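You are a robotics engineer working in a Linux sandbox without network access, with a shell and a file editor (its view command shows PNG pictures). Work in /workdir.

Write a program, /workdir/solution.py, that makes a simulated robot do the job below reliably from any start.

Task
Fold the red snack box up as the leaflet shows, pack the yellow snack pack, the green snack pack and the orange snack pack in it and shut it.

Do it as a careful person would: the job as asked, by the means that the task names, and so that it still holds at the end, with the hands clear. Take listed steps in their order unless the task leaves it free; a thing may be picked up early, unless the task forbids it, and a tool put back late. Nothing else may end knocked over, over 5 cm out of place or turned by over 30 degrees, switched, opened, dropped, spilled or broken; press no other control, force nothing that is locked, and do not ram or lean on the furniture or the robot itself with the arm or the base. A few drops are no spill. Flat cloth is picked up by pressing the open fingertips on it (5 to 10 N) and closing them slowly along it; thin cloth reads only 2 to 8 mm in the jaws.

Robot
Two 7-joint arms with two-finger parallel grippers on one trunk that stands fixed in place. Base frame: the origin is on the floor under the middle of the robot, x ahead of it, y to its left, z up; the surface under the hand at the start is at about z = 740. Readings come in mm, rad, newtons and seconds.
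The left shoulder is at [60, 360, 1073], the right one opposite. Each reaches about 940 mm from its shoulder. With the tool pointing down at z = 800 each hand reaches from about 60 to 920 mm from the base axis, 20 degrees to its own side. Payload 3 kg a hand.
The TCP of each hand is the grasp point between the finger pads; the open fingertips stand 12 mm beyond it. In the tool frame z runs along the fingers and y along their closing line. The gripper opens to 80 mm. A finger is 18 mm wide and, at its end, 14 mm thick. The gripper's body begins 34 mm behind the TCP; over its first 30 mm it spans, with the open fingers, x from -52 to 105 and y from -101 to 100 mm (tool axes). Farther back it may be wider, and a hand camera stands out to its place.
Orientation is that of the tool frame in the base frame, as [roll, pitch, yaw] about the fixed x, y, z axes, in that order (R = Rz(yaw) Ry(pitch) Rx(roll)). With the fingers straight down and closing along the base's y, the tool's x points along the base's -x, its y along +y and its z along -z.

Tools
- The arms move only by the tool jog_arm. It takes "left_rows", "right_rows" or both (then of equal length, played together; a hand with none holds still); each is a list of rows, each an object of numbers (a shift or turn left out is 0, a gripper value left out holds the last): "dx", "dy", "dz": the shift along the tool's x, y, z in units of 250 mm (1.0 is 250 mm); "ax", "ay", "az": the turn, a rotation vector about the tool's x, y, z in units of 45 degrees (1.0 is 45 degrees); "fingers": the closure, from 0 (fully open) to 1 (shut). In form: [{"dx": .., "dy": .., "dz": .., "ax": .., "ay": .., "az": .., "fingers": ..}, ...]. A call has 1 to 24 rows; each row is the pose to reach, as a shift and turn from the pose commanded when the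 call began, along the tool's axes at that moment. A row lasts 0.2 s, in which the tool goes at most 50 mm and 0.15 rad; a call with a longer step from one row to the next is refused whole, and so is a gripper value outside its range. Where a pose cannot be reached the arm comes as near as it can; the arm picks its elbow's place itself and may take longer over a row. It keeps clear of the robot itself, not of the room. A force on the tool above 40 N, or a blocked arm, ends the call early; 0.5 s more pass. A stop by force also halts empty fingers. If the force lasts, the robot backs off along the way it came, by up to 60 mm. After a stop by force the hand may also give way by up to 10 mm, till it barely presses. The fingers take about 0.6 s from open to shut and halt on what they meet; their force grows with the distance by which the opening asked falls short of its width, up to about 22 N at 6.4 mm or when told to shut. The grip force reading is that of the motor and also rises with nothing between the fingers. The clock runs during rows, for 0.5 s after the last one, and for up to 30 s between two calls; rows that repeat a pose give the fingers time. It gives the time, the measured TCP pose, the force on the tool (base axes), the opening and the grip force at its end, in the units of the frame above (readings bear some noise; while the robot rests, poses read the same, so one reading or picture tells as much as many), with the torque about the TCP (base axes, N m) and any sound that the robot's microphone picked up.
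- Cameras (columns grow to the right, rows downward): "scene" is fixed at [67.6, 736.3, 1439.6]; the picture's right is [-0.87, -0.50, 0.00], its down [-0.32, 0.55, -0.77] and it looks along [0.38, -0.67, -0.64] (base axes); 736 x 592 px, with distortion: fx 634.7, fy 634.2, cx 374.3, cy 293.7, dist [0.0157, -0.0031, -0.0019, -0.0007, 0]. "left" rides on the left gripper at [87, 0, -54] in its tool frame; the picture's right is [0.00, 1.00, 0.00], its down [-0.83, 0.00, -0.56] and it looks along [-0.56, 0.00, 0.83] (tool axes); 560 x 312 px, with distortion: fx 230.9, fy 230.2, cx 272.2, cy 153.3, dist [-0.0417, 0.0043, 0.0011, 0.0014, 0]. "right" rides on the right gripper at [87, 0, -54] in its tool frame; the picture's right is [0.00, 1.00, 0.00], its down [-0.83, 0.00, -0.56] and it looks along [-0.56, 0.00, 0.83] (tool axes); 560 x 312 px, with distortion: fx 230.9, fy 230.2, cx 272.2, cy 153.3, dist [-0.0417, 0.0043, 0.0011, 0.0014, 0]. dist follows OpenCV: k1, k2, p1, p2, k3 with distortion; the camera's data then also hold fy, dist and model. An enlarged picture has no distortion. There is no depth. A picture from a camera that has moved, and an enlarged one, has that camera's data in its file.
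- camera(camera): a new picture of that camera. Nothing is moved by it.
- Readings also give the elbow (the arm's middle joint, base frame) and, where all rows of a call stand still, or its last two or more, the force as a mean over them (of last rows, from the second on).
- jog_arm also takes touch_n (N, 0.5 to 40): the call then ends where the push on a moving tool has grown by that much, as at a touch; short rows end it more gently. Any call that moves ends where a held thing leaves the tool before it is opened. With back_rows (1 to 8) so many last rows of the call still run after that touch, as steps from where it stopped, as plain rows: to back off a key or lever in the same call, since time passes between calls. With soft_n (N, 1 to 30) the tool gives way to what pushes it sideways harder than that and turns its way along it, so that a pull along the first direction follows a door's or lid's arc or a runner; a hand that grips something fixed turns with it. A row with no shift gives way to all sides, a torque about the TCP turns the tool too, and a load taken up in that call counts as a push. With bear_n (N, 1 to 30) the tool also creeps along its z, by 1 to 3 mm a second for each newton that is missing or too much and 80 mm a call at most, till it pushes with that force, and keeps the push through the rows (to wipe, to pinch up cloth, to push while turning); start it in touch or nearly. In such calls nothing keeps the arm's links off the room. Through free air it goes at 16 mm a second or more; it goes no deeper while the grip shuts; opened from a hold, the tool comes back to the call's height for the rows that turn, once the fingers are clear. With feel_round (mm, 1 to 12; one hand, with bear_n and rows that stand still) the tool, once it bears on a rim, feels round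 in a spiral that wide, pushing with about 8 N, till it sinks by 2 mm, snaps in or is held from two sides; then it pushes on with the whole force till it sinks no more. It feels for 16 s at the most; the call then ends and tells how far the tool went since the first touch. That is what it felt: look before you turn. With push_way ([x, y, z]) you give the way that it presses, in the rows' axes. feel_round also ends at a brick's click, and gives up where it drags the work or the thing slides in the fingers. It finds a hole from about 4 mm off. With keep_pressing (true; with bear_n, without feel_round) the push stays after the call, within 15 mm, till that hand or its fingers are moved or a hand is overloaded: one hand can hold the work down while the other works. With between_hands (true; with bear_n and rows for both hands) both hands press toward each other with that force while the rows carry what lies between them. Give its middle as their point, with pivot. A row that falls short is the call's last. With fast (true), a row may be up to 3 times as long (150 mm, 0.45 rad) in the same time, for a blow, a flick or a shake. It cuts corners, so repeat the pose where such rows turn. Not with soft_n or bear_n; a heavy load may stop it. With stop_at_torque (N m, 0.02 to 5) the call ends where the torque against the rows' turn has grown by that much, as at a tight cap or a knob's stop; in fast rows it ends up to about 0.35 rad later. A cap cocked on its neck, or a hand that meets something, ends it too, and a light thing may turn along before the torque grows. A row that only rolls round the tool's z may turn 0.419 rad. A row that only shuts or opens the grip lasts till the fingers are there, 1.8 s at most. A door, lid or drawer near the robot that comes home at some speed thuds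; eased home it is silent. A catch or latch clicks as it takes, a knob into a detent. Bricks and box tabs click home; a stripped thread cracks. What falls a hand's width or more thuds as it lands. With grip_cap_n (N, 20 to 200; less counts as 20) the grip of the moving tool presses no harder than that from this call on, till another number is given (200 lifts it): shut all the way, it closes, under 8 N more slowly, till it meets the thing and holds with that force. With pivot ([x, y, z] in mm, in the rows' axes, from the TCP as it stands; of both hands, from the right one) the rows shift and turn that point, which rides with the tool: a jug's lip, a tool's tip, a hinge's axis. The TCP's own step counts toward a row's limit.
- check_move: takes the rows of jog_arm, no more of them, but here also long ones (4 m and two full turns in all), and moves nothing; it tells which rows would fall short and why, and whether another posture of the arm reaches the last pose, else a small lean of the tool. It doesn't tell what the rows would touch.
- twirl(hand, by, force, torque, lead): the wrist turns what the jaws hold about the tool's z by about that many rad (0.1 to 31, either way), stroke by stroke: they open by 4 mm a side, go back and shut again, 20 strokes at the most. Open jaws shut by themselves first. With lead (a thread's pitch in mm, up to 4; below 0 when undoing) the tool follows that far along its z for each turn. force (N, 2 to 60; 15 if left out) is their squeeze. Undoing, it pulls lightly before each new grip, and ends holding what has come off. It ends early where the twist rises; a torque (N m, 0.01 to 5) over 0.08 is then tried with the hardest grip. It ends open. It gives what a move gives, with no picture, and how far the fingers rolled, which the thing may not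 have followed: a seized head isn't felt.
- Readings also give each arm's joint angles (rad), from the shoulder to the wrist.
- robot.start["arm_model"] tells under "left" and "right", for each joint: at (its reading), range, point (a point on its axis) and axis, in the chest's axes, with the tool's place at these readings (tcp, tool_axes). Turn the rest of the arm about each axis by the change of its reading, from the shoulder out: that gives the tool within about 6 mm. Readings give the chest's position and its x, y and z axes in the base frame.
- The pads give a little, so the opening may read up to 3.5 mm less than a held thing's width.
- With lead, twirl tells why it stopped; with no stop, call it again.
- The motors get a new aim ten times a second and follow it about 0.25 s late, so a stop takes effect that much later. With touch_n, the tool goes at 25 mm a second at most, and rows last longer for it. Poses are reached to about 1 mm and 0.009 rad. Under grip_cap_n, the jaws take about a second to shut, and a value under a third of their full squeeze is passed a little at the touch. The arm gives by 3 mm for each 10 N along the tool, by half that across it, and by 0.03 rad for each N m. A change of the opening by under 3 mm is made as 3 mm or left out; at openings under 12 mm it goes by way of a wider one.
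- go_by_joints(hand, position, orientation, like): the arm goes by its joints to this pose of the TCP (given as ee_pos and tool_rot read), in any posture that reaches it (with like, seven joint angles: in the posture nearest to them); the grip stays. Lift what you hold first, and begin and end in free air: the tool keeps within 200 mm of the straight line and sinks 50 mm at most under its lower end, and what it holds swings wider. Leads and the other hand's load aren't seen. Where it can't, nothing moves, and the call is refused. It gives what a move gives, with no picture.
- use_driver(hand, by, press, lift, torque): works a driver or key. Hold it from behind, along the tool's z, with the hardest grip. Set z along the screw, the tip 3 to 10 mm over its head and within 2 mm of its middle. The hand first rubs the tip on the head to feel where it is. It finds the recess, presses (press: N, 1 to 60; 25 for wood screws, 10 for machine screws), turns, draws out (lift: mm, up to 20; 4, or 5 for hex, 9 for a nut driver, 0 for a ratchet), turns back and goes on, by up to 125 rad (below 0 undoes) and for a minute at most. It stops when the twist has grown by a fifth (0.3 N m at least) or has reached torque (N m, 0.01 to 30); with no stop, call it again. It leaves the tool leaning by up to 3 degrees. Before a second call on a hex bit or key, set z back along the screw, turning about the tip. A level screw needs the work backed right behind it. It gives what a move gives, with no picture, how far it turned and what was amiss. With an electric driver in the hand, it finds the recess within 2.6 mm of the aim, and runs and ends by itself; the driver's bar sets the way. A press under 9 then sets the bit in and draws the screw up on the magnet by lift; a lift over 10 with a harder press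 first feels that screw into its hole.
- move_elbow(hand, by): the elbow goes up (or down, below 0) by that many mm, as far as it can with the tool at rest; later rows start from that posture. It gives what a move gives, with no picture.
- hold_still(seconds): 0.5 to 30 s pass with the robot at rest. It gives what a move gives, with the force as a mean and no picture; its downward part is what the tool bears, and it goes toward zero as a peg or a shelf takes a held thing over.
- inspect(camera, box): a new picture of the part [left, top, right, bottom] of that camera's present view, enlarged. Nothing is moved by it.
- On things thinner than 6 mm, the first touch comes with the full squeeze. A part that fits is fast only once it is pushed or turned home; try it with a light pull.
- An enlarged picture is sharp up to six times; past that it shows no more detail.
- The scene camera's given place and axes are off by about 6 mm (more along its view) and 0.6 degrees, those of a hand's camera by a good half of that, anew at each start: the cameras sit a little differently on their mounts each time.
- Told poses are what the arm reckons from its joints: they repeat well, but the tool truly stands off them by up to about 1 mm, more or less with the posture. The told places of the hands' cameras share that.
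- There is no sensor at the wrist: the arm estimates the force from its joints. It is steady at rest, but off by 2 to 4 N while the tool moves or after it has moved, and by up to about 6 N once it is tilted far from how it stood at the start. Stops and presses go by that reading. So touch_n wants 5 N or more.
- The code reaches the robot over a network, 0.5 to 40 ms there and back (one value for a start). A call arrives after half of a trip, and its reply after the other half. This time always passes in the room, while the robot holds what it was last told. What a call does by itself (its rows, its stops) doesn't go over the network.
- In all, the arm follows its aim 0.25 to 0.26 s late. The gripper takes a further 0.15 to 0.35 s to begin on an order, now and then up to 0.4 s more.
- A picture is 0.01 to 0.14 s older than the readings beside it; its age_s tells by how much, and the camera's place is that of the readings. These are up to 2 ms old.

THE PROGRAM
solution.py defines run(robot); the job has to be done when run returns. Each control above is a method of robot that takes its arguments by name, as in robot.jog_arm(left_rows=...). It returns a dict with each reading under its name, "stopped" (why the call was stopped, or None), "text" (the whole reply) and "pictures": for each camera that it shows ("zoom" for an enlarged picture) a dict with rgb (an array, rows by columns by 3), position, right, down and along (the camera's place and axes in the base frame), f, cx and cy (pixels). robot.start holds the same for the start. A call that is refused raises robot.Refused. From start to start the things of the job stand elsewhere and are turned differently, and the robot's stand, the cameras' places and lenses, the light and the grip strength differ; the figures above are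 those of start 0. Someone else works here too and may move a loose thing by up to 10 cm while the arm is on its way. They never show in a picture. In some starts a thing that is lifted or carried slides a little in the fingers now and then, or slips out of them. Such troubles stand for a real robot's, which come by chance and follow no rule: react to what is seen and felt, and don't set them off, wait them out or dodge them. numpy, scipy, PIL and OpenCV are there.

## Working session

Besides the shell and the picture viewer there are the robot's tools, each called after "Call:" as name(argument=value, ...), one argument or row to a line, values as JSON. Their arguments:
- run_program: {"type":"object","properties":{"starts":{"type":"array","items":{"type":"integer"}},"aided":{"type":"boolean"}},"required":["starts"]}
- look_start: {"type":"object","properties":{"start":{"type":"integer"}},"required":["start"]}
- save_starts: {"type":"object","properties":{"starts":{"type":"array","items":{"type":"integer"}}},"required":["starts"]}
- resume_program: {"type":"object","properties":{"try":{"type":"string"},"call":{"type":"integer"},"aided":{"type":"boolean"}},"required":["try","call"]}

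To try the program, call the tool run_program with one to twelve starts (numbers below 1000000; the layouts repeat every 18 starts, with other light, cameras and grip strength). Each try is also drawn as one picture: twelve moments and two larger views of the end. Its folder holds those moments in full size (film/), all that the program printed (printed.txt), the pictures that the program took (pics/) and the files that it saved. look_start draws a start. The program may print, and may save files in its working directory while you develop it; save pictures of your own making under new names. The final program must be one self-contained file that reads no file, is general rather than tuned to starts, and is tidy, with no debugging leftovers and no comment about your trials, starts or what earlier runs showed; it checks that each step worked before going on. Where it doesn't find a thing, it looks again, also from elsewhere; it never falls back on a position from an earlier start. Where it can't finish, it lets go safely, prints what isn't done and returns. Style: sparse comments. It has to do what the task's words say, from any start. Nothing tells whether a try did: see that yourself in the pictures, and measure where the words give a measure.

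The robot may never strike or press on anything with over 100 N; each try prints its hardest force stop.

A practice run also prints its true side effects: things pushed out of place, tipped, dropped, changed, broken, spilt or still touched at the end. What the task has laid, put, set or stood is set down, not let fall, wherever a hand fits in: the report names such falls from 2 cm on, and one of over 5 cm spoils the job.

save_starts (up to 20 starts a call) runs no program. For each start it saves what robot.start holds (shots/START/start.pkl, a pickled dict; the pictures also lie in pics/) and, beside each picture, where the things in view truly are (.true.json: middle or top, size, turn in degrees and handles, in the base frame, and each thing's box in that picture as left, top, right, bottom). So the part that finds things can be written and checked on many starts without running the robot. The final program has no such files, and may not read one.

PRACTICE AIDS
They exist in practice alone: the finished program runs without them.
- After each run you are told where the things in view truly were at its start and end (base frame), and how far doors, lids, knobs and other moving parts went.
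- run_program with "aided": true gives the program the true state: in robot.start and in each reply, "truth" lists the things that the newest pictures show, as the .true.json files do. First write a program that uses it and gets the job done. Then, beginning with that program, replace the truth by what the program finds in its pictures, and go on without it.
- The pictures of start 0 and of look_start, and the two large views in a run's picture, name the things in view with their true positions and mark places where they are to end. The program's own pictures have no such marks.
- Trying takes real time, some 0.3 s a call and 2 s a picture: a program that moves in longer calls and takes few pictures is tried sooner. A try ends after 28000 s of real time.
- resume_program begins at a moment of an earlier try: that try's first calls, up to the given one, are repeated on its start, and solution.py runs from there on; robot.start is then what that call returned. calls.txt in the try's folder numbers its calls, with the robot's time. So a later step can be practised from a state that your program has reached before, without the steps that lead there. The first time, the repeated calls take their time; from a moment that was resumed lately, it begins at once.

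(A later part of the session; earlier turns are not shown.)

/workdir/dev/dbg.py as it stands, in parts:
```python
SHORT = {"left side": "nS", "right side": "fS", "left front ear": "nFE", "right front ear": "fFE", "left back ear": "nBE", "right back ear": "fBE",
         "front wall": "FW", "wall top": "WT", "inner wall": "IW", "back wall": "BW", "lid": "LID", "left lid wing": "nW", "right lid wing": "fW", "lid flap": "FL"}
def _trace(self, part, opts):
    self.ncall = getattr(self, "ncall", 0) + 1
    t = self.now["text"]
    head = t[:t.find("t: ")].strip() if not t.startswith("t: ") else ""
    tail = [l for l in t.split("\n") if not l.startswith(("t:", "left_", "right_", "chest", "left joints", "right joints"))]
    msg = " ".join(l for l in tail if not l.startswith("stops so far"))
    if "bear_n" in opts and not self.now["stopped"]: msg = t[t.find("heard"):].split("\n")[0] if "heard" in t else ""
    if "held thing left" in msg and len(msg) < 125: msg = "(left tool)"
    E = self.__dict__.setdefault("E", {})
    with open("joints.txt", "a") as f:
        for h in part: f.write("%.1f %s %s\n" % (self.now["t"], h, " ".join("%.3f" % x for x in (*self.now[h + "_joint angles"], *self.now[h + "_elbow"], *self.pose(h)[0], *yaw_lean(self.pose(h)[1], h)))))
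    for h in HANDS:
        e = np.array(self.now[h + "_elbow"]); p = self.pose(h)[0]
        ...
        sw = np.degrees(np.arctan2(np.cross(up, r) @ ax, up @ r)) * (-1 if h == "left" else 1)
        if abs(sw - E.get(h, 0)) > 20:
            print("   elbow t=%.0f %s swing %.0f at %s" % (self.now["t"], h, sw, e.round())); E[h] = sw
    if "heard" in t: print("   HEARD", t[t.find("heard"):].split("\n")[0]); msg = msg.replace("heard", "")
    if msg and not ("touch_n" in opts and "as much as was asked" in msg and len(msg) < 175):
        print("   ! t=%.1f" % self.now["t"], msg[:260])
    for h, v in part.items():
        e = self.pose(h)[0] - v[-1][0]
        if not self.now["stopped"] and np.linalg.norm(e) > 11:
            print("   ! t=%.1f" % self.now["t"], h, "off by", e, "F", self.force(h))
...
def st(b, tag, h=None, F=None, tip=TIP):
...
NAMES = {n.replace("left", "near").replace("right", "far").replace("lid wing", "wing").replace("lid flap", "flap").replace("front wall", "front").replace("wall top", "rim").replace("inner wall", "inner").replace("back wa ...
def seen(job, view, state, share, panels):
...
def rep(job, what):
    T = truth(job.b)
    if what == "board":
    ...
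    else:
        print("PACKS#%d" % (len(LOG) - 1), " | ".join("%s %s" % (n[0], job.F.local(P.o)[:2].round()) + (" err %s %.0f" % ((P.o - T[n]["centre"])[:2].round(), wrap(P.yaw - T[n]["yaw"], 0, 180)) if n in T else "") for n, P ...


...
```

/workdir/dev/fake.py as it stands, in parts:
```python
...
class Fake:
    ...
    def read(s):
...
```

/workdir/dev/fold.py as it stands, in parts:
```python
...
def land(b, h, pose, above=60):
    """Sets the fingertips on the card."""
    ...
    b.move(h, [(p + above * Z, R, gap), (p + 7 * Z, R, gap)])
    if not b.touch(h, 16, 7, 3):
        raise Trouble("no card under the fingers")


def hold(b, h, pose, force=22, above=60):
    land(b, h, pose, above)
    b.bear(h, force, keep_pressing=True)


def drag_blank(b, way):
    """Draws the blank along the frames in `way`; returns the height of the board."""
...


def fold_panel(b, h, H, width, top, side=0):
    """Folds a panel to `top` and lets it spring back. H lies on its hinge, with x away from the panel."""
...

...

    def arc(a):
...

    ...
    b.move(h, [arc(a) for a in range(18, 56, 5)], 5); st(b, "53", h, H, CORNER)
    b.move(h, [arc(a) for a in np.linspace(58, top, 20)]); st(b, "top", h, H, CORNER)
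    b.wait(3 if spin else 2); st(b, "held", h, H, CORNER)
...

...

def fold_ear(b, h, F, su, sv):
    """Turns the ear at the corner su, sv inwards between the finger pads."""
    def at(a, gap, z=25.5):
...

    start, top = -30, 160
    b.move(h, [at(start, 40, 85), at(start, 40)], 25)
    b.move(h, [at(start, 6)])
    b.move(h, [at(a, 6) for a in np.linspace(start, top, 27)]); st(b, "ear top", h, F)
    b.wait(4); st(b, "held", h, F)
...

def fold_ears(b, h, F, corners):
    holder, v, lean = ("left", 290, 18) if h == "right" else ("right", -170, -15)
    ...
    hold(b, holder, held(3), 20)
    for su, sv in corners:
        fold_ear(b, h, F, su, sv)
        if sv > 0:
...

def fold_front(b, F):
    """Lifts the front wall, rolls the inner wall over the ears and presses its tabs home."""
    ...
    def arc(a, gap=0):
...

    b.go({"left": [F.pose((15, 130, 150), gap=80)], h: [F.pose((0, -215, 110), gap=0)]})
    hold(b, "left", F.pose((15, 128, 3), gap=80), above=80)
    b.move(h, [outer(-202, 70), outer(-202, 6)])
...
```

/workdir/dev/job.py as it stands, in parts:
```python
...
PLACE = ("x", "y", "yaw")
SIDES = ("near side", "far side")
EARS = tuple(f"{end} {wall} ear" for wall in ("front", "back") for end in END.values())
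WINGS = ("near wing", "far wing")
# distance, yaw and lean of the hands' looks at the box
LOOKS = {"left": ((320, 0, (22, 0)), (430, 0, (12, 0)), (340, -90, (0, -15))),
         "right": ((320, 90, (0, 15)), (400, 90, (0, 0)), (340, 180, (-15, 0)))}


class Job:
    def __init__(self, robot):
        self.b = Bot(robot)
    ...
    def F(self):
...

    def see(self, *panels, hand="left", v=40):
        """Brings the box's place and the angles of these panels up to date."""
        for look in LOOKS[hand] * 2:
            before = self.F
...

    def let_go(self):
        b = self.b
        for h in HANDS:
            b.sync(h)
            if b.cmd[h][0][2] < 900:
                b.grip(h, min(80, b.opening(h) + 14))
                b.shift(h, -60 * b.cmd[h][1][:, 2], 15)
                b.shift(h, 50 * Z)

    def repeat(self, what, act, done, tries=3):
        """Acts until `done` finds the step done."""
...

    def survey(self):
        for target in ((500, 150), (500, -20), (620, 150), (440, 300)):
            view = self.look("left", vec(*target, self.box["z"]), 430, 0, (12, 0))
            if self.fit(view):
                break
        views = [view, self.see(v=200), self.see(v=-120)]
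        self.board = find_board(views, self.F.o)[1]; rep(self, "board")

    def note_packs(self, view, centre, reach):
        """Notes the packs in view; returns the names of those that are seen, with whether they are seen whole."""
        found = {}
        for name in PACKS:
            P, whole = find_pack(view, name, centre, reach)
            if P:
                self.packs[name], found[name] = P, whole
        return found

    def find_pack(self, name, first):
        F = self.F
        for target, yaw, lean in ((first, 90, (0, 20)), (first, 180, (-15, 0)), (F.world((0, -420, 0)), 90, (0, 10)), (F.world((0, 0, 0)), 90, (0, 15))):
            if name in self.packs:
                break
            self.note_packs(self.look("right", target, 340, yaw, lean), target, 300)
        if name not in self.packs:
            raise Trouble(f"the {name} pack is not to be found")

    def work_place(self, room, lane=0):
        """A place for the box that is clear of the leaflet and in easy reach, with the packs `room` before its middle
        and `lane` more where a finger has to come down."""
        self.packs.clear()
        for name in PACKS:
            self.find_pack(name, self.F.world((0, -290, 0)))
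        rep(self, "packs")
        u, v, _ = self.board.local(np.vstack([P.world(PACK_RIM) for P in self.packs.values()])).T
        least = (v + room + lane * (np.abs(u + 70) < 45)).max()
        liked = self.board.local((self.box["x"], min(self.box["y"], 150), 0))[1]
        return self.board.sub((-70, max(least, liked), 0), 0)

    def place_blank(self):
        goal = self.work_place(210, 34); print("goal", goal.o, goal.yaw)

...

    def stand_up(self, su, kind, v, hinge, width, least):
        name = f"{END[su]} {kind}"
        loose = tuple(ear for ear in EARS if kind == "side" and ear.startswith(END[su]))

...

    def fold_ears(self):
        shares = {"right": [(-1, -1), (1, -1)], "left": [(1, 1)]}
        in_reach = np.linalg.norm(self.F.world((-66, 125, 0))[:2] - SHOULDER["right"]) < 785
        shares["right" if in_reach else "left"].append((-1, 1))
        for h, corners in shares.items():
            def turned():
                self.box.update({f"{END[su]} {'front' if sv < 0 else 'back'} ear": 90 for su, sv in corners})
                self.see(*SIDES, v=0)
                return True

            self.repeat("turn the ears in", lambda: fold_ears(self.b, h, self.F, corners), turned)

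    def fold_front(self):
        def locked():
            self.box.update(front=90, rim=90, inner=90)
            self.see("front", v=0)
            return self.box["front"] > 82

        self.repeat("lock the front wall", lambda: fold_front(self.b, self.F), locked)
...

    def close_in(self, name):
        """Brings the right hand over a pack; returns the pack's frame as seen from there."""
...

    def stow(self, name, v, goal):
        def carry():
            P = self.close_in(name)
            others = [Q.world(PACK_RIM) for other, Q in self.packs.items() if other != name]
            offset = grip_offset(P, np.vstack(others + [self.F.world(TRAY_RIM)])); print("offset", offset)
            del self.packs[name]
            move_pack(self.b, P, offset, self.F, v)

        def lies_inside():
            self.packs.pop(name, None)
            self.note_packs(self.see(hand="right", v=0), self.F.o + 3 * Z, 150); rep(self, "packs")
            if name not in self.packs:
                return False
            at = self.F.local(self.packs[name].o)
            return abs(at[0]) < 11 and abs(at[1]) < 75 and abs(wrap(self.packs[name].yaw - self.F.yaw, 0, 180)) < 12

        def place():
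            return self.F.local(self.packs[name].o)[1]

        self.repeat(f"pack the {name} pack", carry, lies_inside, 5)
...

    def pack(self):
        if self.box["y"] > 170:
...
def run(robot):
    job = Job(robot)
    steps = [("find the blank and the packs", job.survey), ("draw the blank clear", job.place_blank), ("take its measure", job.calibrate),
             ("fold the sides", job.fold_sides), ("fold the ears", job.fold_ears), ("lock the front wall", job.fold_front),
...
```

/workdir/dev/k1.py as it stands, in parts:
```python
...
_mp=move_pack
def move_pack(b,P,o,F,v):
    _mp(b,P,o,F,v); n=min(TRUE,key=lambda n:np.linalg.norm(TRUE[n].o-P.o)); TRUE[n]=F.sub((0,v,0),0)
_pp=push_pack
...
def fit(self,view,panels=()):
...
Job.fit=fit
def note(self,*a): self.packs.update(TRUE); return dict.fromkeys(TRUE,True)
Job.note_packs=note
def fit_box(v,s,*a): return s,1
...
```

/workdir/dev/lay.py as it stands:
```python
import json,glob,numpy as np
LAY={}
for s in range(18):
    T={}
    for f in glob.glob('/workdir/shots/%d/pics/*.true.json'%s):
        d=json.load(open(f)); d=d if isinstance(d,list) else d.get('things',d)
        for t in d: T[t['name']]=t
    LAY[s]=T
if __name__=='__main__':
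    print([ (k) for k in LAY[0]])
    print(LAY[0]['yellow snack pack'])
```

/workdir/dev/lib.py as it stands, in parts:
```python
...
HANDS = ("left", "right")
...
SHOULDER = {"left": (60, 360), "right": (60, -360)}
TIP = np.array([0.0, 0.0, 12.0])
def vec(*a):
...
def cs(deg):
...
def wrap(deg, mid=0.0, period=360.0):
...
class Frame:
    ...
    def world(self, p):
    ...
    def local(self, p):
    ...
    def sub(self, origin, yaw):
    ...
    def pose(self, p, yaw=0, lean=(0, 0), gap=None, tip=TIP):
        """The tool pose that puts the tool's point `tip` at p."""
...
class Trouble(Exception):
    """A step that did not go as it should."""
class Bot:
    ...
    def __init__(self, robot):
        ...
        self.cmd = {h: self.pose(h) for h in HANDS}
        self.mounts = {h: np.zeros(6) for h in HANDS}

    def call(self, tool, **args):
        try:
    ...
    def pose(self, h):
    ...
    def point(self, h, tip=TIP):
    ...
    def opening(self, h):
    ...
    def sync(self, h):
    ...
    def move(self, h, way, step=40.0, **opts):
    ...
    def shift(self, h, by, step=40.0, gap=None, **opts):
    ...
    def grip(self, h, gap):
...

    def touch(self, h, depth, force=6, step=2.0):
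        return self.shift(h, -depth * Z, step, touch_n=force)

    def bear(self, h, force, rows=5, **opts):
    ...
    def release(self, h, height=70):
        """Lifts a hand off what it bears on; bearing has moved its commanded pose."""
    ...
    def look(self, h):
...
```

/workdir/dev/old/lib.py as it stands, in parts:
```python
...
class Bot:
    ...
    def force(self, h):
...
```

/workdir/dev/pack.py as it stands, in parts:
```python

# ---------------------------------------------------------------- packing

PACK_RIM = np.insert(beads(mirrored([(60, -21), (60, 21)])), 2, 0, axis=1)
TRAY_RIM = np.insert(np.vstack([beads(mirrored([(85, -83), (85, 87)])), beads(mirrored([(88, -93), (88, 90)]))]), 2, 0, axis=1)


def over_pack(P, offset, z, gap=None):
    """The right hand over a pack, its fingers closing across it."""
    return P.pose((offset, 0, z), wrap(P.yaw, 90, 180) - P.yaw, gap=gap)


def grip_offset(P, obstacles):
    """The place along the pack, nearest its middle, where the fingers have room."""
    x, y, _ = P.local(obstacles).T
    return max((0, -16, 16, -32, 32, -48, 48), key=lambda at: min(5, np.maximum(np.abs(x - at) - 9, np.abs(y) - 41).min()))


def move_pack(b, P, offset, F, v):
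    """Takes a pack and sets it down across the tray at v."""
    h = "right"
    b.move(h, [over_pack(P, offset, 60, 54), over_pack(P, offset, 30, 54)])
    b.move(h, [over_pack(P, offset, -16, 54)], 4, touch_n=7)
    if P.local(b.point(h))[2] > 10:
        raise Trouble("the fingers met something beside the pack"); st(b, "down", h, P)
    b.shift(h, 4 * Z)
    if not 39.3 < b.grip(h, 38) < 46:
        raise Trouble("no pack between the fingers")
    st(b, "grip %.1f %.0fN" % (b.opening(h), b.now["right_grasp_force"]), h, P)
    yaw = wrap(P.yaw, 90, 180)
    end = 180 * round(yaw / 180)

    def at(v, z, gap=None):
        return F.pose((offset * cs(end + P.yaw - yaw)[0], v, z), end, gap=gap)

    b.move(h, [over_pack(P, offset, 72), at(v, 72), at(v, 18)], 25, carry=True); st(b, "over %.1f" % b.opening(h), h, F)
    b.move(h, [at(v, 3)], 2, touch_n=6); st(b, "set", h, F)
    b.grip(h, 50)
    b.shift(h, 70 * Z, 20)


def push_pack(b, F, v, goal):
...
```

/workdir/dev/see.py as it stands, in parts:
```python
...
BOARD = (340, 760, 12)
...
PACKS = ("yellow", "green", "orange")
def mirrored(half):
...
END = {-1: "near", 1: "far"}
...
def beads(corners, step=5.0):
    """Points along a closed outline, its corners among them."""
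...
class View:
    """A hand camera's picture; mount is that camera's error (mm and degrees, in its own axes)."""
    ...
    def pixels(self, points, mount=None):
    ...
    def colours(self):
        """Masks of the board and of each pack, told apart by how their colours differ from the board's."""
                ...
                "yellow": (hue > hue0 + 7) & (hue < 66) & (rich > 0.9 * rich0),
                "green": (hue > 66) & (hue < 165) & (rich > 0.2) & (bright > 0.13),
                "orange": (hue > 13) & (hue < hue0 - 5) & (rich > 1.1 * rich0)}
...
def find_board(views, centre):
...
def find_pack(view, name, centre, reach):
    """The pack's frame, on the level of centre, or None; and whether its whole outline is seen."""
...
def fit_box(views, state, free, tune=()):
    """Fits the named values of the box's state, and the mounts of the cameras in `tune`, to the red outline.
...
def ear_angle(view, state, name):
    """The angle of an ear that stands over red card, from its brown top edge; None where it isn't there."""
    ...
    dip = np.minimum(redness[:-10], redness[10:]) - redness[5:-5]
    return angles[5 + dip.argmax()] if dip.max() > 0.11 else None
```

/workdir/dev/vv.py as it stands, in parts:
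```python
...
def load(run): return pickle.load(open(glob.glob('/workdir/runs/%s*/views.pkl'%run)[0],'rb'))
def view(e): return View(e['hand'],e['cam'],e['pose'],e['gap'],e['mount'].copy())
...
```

```bash
cd /workdir/dev && cat > v9.py <<'E'
from vv import *
from lay import LAY
def stats(V,p,tag):
    hsv=cv2.cvtColor(V.rgb/255,cv2.COLOR_RGB2HSV); m=V.colours()['green']
    q=V.pixels(np.array([p],float))[0].astype(int); w=np.zeros_like(m); w[max(0,q[1]-60):q[1]+60,max(0,q[0]-60):q[0]+60]=1
    h=hsv[m&w]
    if len(h): print(tag,'hue',np.percentile(h[:,0],(10,50,90)),'sat',100*np.percentile(h[:,1],(10,50,90)),'val',100*np.percentile(h[:,2],(10,50,90)))
L=load('052_start4')
for k,d in ((25,(0,0)),(25,(129,-101)),(31,(210,-511))): stats(view(L[k]),vec(*L[k]['truth']['green']['centre'])+vec(*d,0),'4 %d %s'%(k,d))
for s,k,ds in ((5,'over',[(36,-221)]),(5,'packs',[(138,-191)]),(7,'packs',[(43,-115)]),(8,'packs',[(220,-135)]),(0,'packs',[]),(2,'packs',[]),(3,'packs',[]),(13,'packs',[]),(17,'packs',[])):
    v=[v for v in pickle.load(open('/workdir/runs/051_start%d/views.pkl'%s,'rb')) if v['name']==k][0]
    V=View(v['hand'],v['cam'],v['pose'],80,np.zeros(6))
    for d in [(0,0)]+ds: stats(V,vec(*LAY[s]['green snack pack']['centre'])+vec(*d,0),'%d %s %s'%(s,k,d))
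E
python3 v9.py
```

```text
4 25 (0, 0) hue [ 80.2  94.5 104.7] sat [21.3 25.1 33.9] val [36.4 46.  52.8]
4 25 (129, -101) hue [138.  140.2 142.5] sat [20.7 21.4 22.3] val [32.7 34.4 36.9]
4 31 (210, -511) hue [137.7 140.3 143.4] sat [21.5 22.4 23.9] val [25.9 32.6 35.5]
5 over (0, 0) hue [ 84.1 110.7 118.1] sat [33.8 50.4 57.2] val [32.  53.6 73.6]
5 over (36, -221) hue [120.9 125.4 129.7] sat [20.2 20.9 23.2] val [25.4 34.6 40.3]
5 packs (0, 0) hue [ 83.5 106.7 115.8] sat [20.8 25.6 33.7] val [31.8 40.5 47.7]
5 packs (138, -191) hue [148.6 151.8 154.8] sat [25.  26.5 28. ] val [33.1 34.7 36.3]
7 packs (0, 0) hue [ 96.  119.  126.4] sat [25.4 43.9 59.9] val [39.6 46.6 60.6]
7 packs (43, -115) hue [147.5 149.3 151.1] sat [24.4 25.3 26. ] val [34.2 35.  36. ]
8 packs (0, 0) hue [107.3 135.3 141. ] sat [24.5 36.5 48.1] val [55.9 64.5 79.5]
8 packs (220, -135) hue [162.5 163.5 164.4] sat [26.1 26.6 27. ] val [43.9 44.6 45.3]
0 packs (0, 0) hue [102.4 112.5 114.7] sat [22.1 29.7 38.8] val [75.2 86.4 93.4]
2 packs (0, 0) hue [ 99.2 119.1 124.5] sat [26.4 44.2 51.3] val [54.1 56.4 72.5]
3 packs (0, 0) hue [ 85.5 101.2 107.8] sat [29.5 41.2 47.8] val [61.  67.2 82.4]
13 packs (0, 0) hue [ 91.5 109.  117.3] sat [28.6 42.2 50.2] val [44.1 59.7 76.7]
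17 packs (0, 0) hue [108.  121.2 124.6] sat [26.1 44.4 52.9] val [63.7 66.5 85.2]
```

```bash
cd /workdir/dev && python3 - <<'E'
s=open('see.py').read()
s=s.replace('(hue < 165) & (rich > 0.2) & (bright > 0.13),','(hue < 150) & (rich > 0.29) & (bright > 0.13),')
s=s.replace("    return angles[5 + dip.argmax()] if","    return angles[5 + dip.argmax()] + 3 if")
open('see.py','w').write(s)

s=open('lib.py').read()
s=s.replace("def touch(self, h, depth, force=6, step=2.0):\n        return self.shift(h, -depth * Z, step, touch_n=force)","def touch(self, h, depth, force=6):\n        return self.shift(h, -depth * Z, 1.5, touch_n=force)")
s=s.replace("        self.mounts = {h: np.zeros(6) for h in HANDS}\n","        self.mounts = {h: np.zeros(6) for h in HANDS}\n        self.holder = None\n")
open('lib.py','w').write(s)

s=open('fold.py').read()
s=s.replace("b.touch(h, 16, 7, 3)","b.touch(h, 16, 7)")
s=s.replace("    b.bear(h, force, keep_pressing=True)\n","    b.bear(h, force, keep_pressing=True)\n    b.holder = h\n")
i=s.index('def drag_blank'); j=s.index('def fold_panel')
s=s[:i]+'''def feel_board(b, F):
    """The height of the board under the blank."""
    land(b, "left", F.pose((0, 0, 3), gap=80))
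    level = b.point("left")[2] - 3; st(b, "landed %.1f" % level, "left")
    b.release("left")
    return level


def drag_blank(b, way):
    """Draws the blank through the frames in `way`."""
    land(b, "left", way[0].pose((0, 30, 3), gap=80))
    b.bear("left", 15)
    z = way[0].local(b.cmd["left"][0])[2] - TIP[2]
    b.move("left", [G.pose((0, 30, z)) for G in way], 10, bear_n=15); st(b, "dragged", "left")
    b.release("left")


'''+s[j:]
s=s.replace("[arc(a) for a in np.linspace(58, top, 20)]","[arc(58 + (top - 58) * cs(a)[1]) for a in range(0, 91, 3)]")
s=s.replace('''def fold_ear(b, h, F, su, sv):
    """Turns the ear at the corner su, sv inwards between the finger pads."""''','''def fold_ear(b, h, F, su, sv, start, top=160):
    """Turns the ear at the corner su, sv inwards between the finger pads."""''')
s=s.replace('''    start, top = -30, 160
    b.move(h, [at(start, 40, 85), at(start, 40)], 25)
    b.move(h, [at(start, 6)])
''','''    gap = 70 if start < 0 else 30
    b.move(h, [at(start, gap, 85), at(start, gap)], 20)
    b.grip(h, 6)
''')
s=s.replace("    for su, sv in corners:\n        fold_ear(b, h, F, su, sv)","    for su, sv, start in corners:\n        fold_ear(b, h, F, su, sv, start)")
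s=s.replace('F.pose((15, 130, 150), gap=80)','F.pose((3, 130, 150), -165, gap=80)').replace('F.pose((15, 128, 3), gap=80)','F.pose((3, 126, 3), -165, gap=80)')
open('fold.py','w').write(s)

open('pack.py','w').write('''

# ---------------------------------------------------------------- packing

PACK_RIM = np.insert(beads(mirrored([(60, -21), (60, 21)])), 2, 0, axis=1)
# The tray's walls, thickened by the slant of the fingers; the back is open between the ears.
TRAY_RIM = np.array([(u, v, 0) for grow in (-11, 0, 11) for u, v in beads(mirrored([(87 + grow, -88 - grow), (87 + grow, 88 + grow)]))
                     if v < 0 or abs(u) > 27])


def plan_grip(P, obstacles):
    """The place along the pack, as near its middle as the fingers have room, and their gap."""
    x, y, _ = P.local(obstacles).T
    grips = [(0, 72)] + [(at, 54) for at in (0, -16, 16, -32, 32, -48, 48)]
    return max(grips, key=lambda grip: min(5, np.maximum(np.abs(x - grip[0]) - 9, np.abs(y) - grip[1] / 2 - 14).min()))


def move_pack(b, P, offset, gap, floor, F, v):
    """Takes the pack at P, reaching down to `floor` at most, and sets it down across the tray at v."""
    h, yaw = "right", wrap(P.yaw, 90, 180)
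    end = 180 * round(yaw / 180)

    def over(z, gap=None):
        return P.pose((offset, 0, z), yaw - P.yaw, gap=gap)

    def inside(z):
        return F.pose((offset * cs(end + P.yaw - yaw)[0], v, z), end)

    b.move(h, [over(90, gap), over(60, gap), over(28, gap)], 30)
    b.move(h, [over(floor - 2)], 2.5, touch_n=7); st(b, "down", h, P)
    if P.local(b.point(h))[2] > 10:
        raise Trouble("the fingers met something beside the pack")
    b.shift(h, 4 * Z)
    if not 39.3 < b.grip(h, 38) < 46:
        raise Trouble("no pack between the fingers")
    st(b, "grip %.1f %.0fN" % (b.opening(h), b.now["right_grasp_force"]), h, P)
    b.move(h, [over(72), inside(72), inside(18)], 25, carry=True); st(b, "over %.1f" % b.opening(h), h, F)
    b.touch(h, 16); st(b, "set", h, F)
    b.grip(h, 50)
    b.shift(h, 70 * Z, 20)


def push_pack(b, F, v, goal):
    """Pushes the pack at v towards the front wall."""
    def at(v, z):
        return F.pose((0, v + 35, z), gap=0)

    b.move("right", [at(v + 7, 110), at(v + 7, 30)])
    if b.move("right", [at(v + 7, 10)], 3, touch_n=8):
        raise Trouble("no room behind the pack")
    b.move("right", [at(goal, 10), at(goal + 5, 10)], 8); st(b, "pushed", "right", F)
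    b.shift("right", 80 * Z)
''')

s=open('job.py').read()
i=s.index('    def let_go'); j=s.index('    def repeat')
s=s[:i]+'''    def let_go(self):
        b = self.b
        for h in sorted(HANDS, key=lambda h: h == b.holder):
            b.sync(h)
            if b.cmd[h][0][2] < 900:
                b.grip(h, min(80, b.opening(h) + 14))
                b.shift(h, -60 * b.cmd[h][1][:, 2], 15)
                b.release(h, 50)

'''+s[j:]
i=s.index('    def survey'); j=s.index('    def stand_up')
s=s[:i]+'''    def survey(self):
        """Finds the blank and the board. The flat blank, seen from many sides, also shows how the cameras really sit."""
        for target in ((500, 150), (500, -20), (620, 150), (440, 300)):
            overview = self.look("left", vec(*target, self.box["z"]), 430, 0, (12, 0))
            if self.fit(overview):
                break
        self.see()
        self.box["z"] = feel_board(self.b, self.F)
        for _ in range(3):
            views = [self.look(hand, self.F.world((0, v, 0)), *look) for hand, v, *look in SURVEY]
            state, share = fit_box(views, self.box, PLACE, HANDS); seen(self, views[-1], state, share, ()); print(self.b.mounts)
            if share > 0.9:
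                self.box = state
                self.board = find_board([overview] + views, self.F.o)[1]; rep(self, "board")
                return
            self.see()
        raise Trouble("the blank is not to be made out")

    def spot(self, name, views):
        """Goes through the views until one shows the whole pack; tells whether it was seen at all."""
        self.packs.pop(name, None)
        for view, centre, reach in views:
            for other in PACKS:
                P, whole = find_pack(view, other, centre, reach)
                known = self.packs.get(other)
                if P and (whole or not known or np.linalg.norm(P.o - known.o) > 40):
                    self.packs[other] = P
                if whole and other == name:
                    views = None
            rep(self, "packs")
            if views is None:
                break
        return name in self.packs

    def search(self, name):
        places = [(self.F.world((0, v, 0)), look) for v, *look in SEARCH]
        if name not in self.packs and not self.spot(name, ((self.look("right", at, *look), at, 320) for at, look in places)):
            raise Trouble(f"the {name} pack is not to be found")
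        return self.packs[name]

    def close_in(self, name):
        """Brings the right hand over a pack; returns the pack's frame as seen from there."""
        for _ in range(3):
            P = self.search(name)
            leans = ((0, 0), (0, 22), (22 if P.o[0] < 470 else -22, 0))
            if self.spot(name, ((self.look("right", P.o, 230, wrap(P.yaw, 90, 180), lean), P.o, 200) for lean in leans)):
                return self.packs[name]
        raise Trouble(f"the {name} pack is not to be made out")

    def work_place(self, room, lane=0):
        """A place for the box that is clear of the leaflet and in easy reach, with the packs `room` before its middle
        and `lane` more where a finger has to come down."""
        self.packs.clear()
        u, v, _ = self.board.local(np.vstack([self.search(name).world(PACK_RIM) for name in PACKS])).T
        least = (v + room + lane * (np.abs(u + 70) < 45)).max()
        liked = self.board.local((self.box["x"], min(self.box["y"], 150), 0))[1]
        return self.board.sub((-70, max(least, liked), 0), 0)

    def place_blank(self):
        goal = self.work_place(212, 34); print("goal", goal.o, goal.yaw)

        def drag():
            u, v, _ = goal.local(self.F.o)
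            drag_blank(self.b, [self.F, goal.sub((u, max(v, 0), 0), self.F.yaw - goal.yaw), goal.sub((0, max(v, 0), 0), 0), goal])
            self.box.update(x=goal.o[0], y=goal.o[1], yaw=goal.yaw)

        def there():
            self.see()
            u, v, _ = goal.local(self.F.o)
            return abs(u) < 10 and -5 < v < 20 and abs(self.F.yaw - goal.yaw) < 4

        if not there():
            self.repeat("draw the blank clear", drag, there, 5)

'''+s[j:]
i=s.index('    def fold_ears'); j=s.index('    def fold_front')
s=s[:i]+'''    def fold_ears(self):
        shares = {"right": [(-1, -1), (1, -1)], "left": [(1, 1)]}
        in_reach = np.linalg.norm(self.F.world((-66, 125, 0))[:2] - SHOULDER["right"]) < 785
        shares["right" if in_reach else "left"].append((-1, 1))
        self.box.update(dict.fromkeys(EARS.values(), -30))
        for h, corners in shares.items():
            def due():
                return [(*corner, self.box[EARS[corner]]) for corner in corners if self.box[EARS[corner]] < 78]

            def turned():
                self.box.update({EARS[corner]: 90 for corner in corners})
                view = self.see(*SIDES, v=0)
                self.box.update({EARS[corner]: ear_angle(view, self.box, EARS[corner]) or -30 for corner in corners}); rep(self, "ears")
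                return not due()

            self.repeat("turn the ears in", lambda: fold_ears(self.b, h, self.F, due()), turned)

'''+s[j:]
i=s.index('    def close_in', s.index('    def fold_front')); j=s.index('    def pack(')
s=s[:i]+'''    def stow(self, name, v, goal):
        def carry():
            P = self.close_in(name)
            others = [Q.world(PACK_RIM) for Q in self.packs.values() if Q is not P]
            offset, gap = plan_grip(P, np.vstack(others + [self.F.world(TRAY_RIM)])); print("offset", offset, gap)
            on_board = (np.abs(self.board.local(P.o)[:2]) < vec(*BOARD[:2]) / 2).all()
            move_pack(self.b, P, offset, gap, 0 if on_board else -BOARD[2], self.F, v)

        def place():
            return self.F.local(self.packs[name].o)

        def lies_inside():
            return (self.spot(name, ((self.see(hand="right", v=0, first=k), self.F.o + 3 * Z, 150) for k in range(3)))
                    and (np.abs(place()[:2]) < (11, 75)).all() and abs(wrap(self.packs[name].yaw - self.F.yaw, 0, 180)) < 12)

        self.repeat(f"pack the {name} pack", carry, lies_inside, 5)
        self.repeat(f"push the {name} pack home", lambda: push_pack(self.b, self.F, place()[1], goal), lambda: lies_inside() and place()[1] < goal + 10)

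'''+s[j:]
s=s.replace('''EARS = tuple(f"{end} {wall} ear" for wall in ("front", "back") for end in END.values())
WINGS = ("near wing", "far wing")
''','''EARS = {(su, sv): f"{END[su]} {wall} ear" for su in END for sv, wall in ((-1, "front"), (1, "back"))}
''')
s=s.replace('''(340, 180, (-15, 0)))}
''','''(340, 180, (-15, 0)))}
SURVEY = (("left", -40, 320, 0, (22, 0)), ("left", 200, 320, 0, (14, 0)), ("left", 0, 300, -90, (0, -15)), ("left", 40, 320, -180, (0, 0)),
          ("right", -40, 320, 90, (0, 15)), ("right", -200, 320, 180, (-15, 0)), ("right", -90, 300, 90, (0, 0)))
SEARCH = ((-290, 350, 90, (0, 20)), (-290, 380, 180, (-15, 0)), (-260, 350, 90, (0, 0)), (-420, 380, 90, (0, 15)), (0, 380, 90, (0, 15)))
''')
s=s.replace('''def see(self, *panels, hand="left", v=40):''','''def see(self, *panels, hand="left", v=40, first=0):''').replace("for look in LOOKS[hand] * 2:","for look in (LOOKS[hand] * 2)[first:]:")
s=s.replace('''loose = tuple(ear for ear in EARS if kind == "side" and ear.startswith(END[su]))''','''loose = (EARS[su, -1], EARS[su, 1]) if kind == "side" else ()''')
s=s.replace(''', ("take its measure", job.calibrate),''',',').replace("find the blank and the packs","find the blank")
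open('job.py','w').write(s)

s=open('dbg.py').read()
s=s.replace('''    else:
        print("PACKS''','''    elif what == "ears":
        print("EARS", " ".join("%s=%.0f(%.0f)" % (SHORT[NAMES[n]], job.box[n], T[NAMES[n]]["now"] if NAMES[n] in T else -999) for n in EARS.values()))
    else:
        print("PACKS''')
s=s.replace('''    if msg and not (''','''    if "passed its limit" in msg: msg = msg[:msg.find("(the read")] + " L%s R%s" % (self.force("left"), self.force("right"))
    if msg and msg != "(left tool)" and "click" not in msg and not (''').replace("if abs(sw - E.get(h, 0)) > 20:","if abs(sw) > 40 and abs(sw - E.get(h, 0)) > 10:").replace("np.linalg.norm(e) > 11:","np.linalg.norm(e) > 16:")
open('dbg.py','w').write(s)
s=open('k1.py').read()
s=s.replace("def note(self,*a): self.packs.update(TRUE); return dict.fromkeys(TRUE,True)\nJob.note_packs=note","def find_pack(v,n,*a): return TRUE[n],True\ndef ear_angle(*a): return 90")
s=s.replace("def move_pack(b,P,o,F,v):\n    _mp(b,P,o,F,v)","def move_pack(b,P,o,g,fl,F,v):\n    _mp(b,P,o,g,fl,F,v)")
open('k1.py','w').write(s)
E
sed -n '/def spot/,/return name in/p' job.py >/dev/null; python3 k1.py 0 2 3 5 7 17; ./b.sh
```

```text
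0 t=785 goal [375. 100. 752.] 0.0 [fold-sides/fold_lengthwise1: R q7 2] [fold-ears/fold_earsr: R q7 0] [lock-wall/fold_front: hands 5] [lock-wall: hands 5]
3 t=813 goal [362. 221. 752.] 0.0 [draw-clear: L q4 4] [draw-clear/drag_blank: L q4 4] [fold-ears/fold_earsr: R q7 0] [lock-wall/fold_front: Larm-Rhand 16, hands 5, L q4 2] [lock-wall: hands 5, L q4 2]
7 t=787 goal [375. 150. 752.] 0.0 [fold-ears/fold_earsr: R q7 0] [lock-wall/fold_front: hands 5] [lock-wall: hands 5]
2 t=814 goal [375. 230. 752.] 0.0 [fold-ears/fold_earsr: R q7 0] [lock-wall/fold_front: Larm-Rhand 21, hands 5, L q4 4] [lock-wall: hands 5, L q4 4]
5 t=765 goal [566. 162. 752.] 0.0 [find-blank: R reach 7] [fold-ears/fold_earsr: R q7 1] [lock-wall/fold_front: hands 5] [lock-wall: hands 5] [pack-snacks/push_pack: R reach -0]
17 t=792 goal [469. 270. 752.] 0.0 [fold-ears/fold_earsr: R q7 2] [fold-ears: L q4 3] [fold-ears/fold_earsl: L q4 0, L q7 0] [lock-wall/fold_front: hands 5] [lock-wall: hands 6]
```

```bash
cd /workdir/dev && ls && wc -l lib.py see.py fold.py pack.py lid.py job.py dbg.py main.py && cat b.sh
```

```text
b.sh
build.sh
d1.py
dbg.py
fake.py
fold.py
job.py
k1.py
k2.py
lay.py
lib.py
lid.py
main.py
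mont.py
old
pack.py
plotlay.py
see.py
showlay.py
truepose.pkl
util.py
v0.py
v1.py
v2.py
v3.py
v4.py
v5.py
v6.py
v7.py
v8.py
v9.py
vv.py
  214 lib.py
  261 see.py
  188 fold.py
   52 pack.py
   88 lid.py
  271 job.py
  183 dbg.py
    6 main.py
 1263 total
#!/bin/bash
# b.sh [run step] [until]: debug build, optionally resuming a step of a run
cd /workdir/dev
cat lib.py see.py fold.py pack.py lid.py job.py dbg.py main.py > ../solution.py
if [ -n "$1" ]; then
  d=$(ls -d ../runs/$1* | head -1)
  echo "RESUME = $(grep "'step': '$2" $d/states.txt | head -1 | cut -c8-)" >> ../solution.py
  grep "=== $2" $d/printed.txt
fi
[ -n "$3" ] && echo "UNTIL = '$3'" >> ../solution.py
python3 -m py_compile ../solution.py
```

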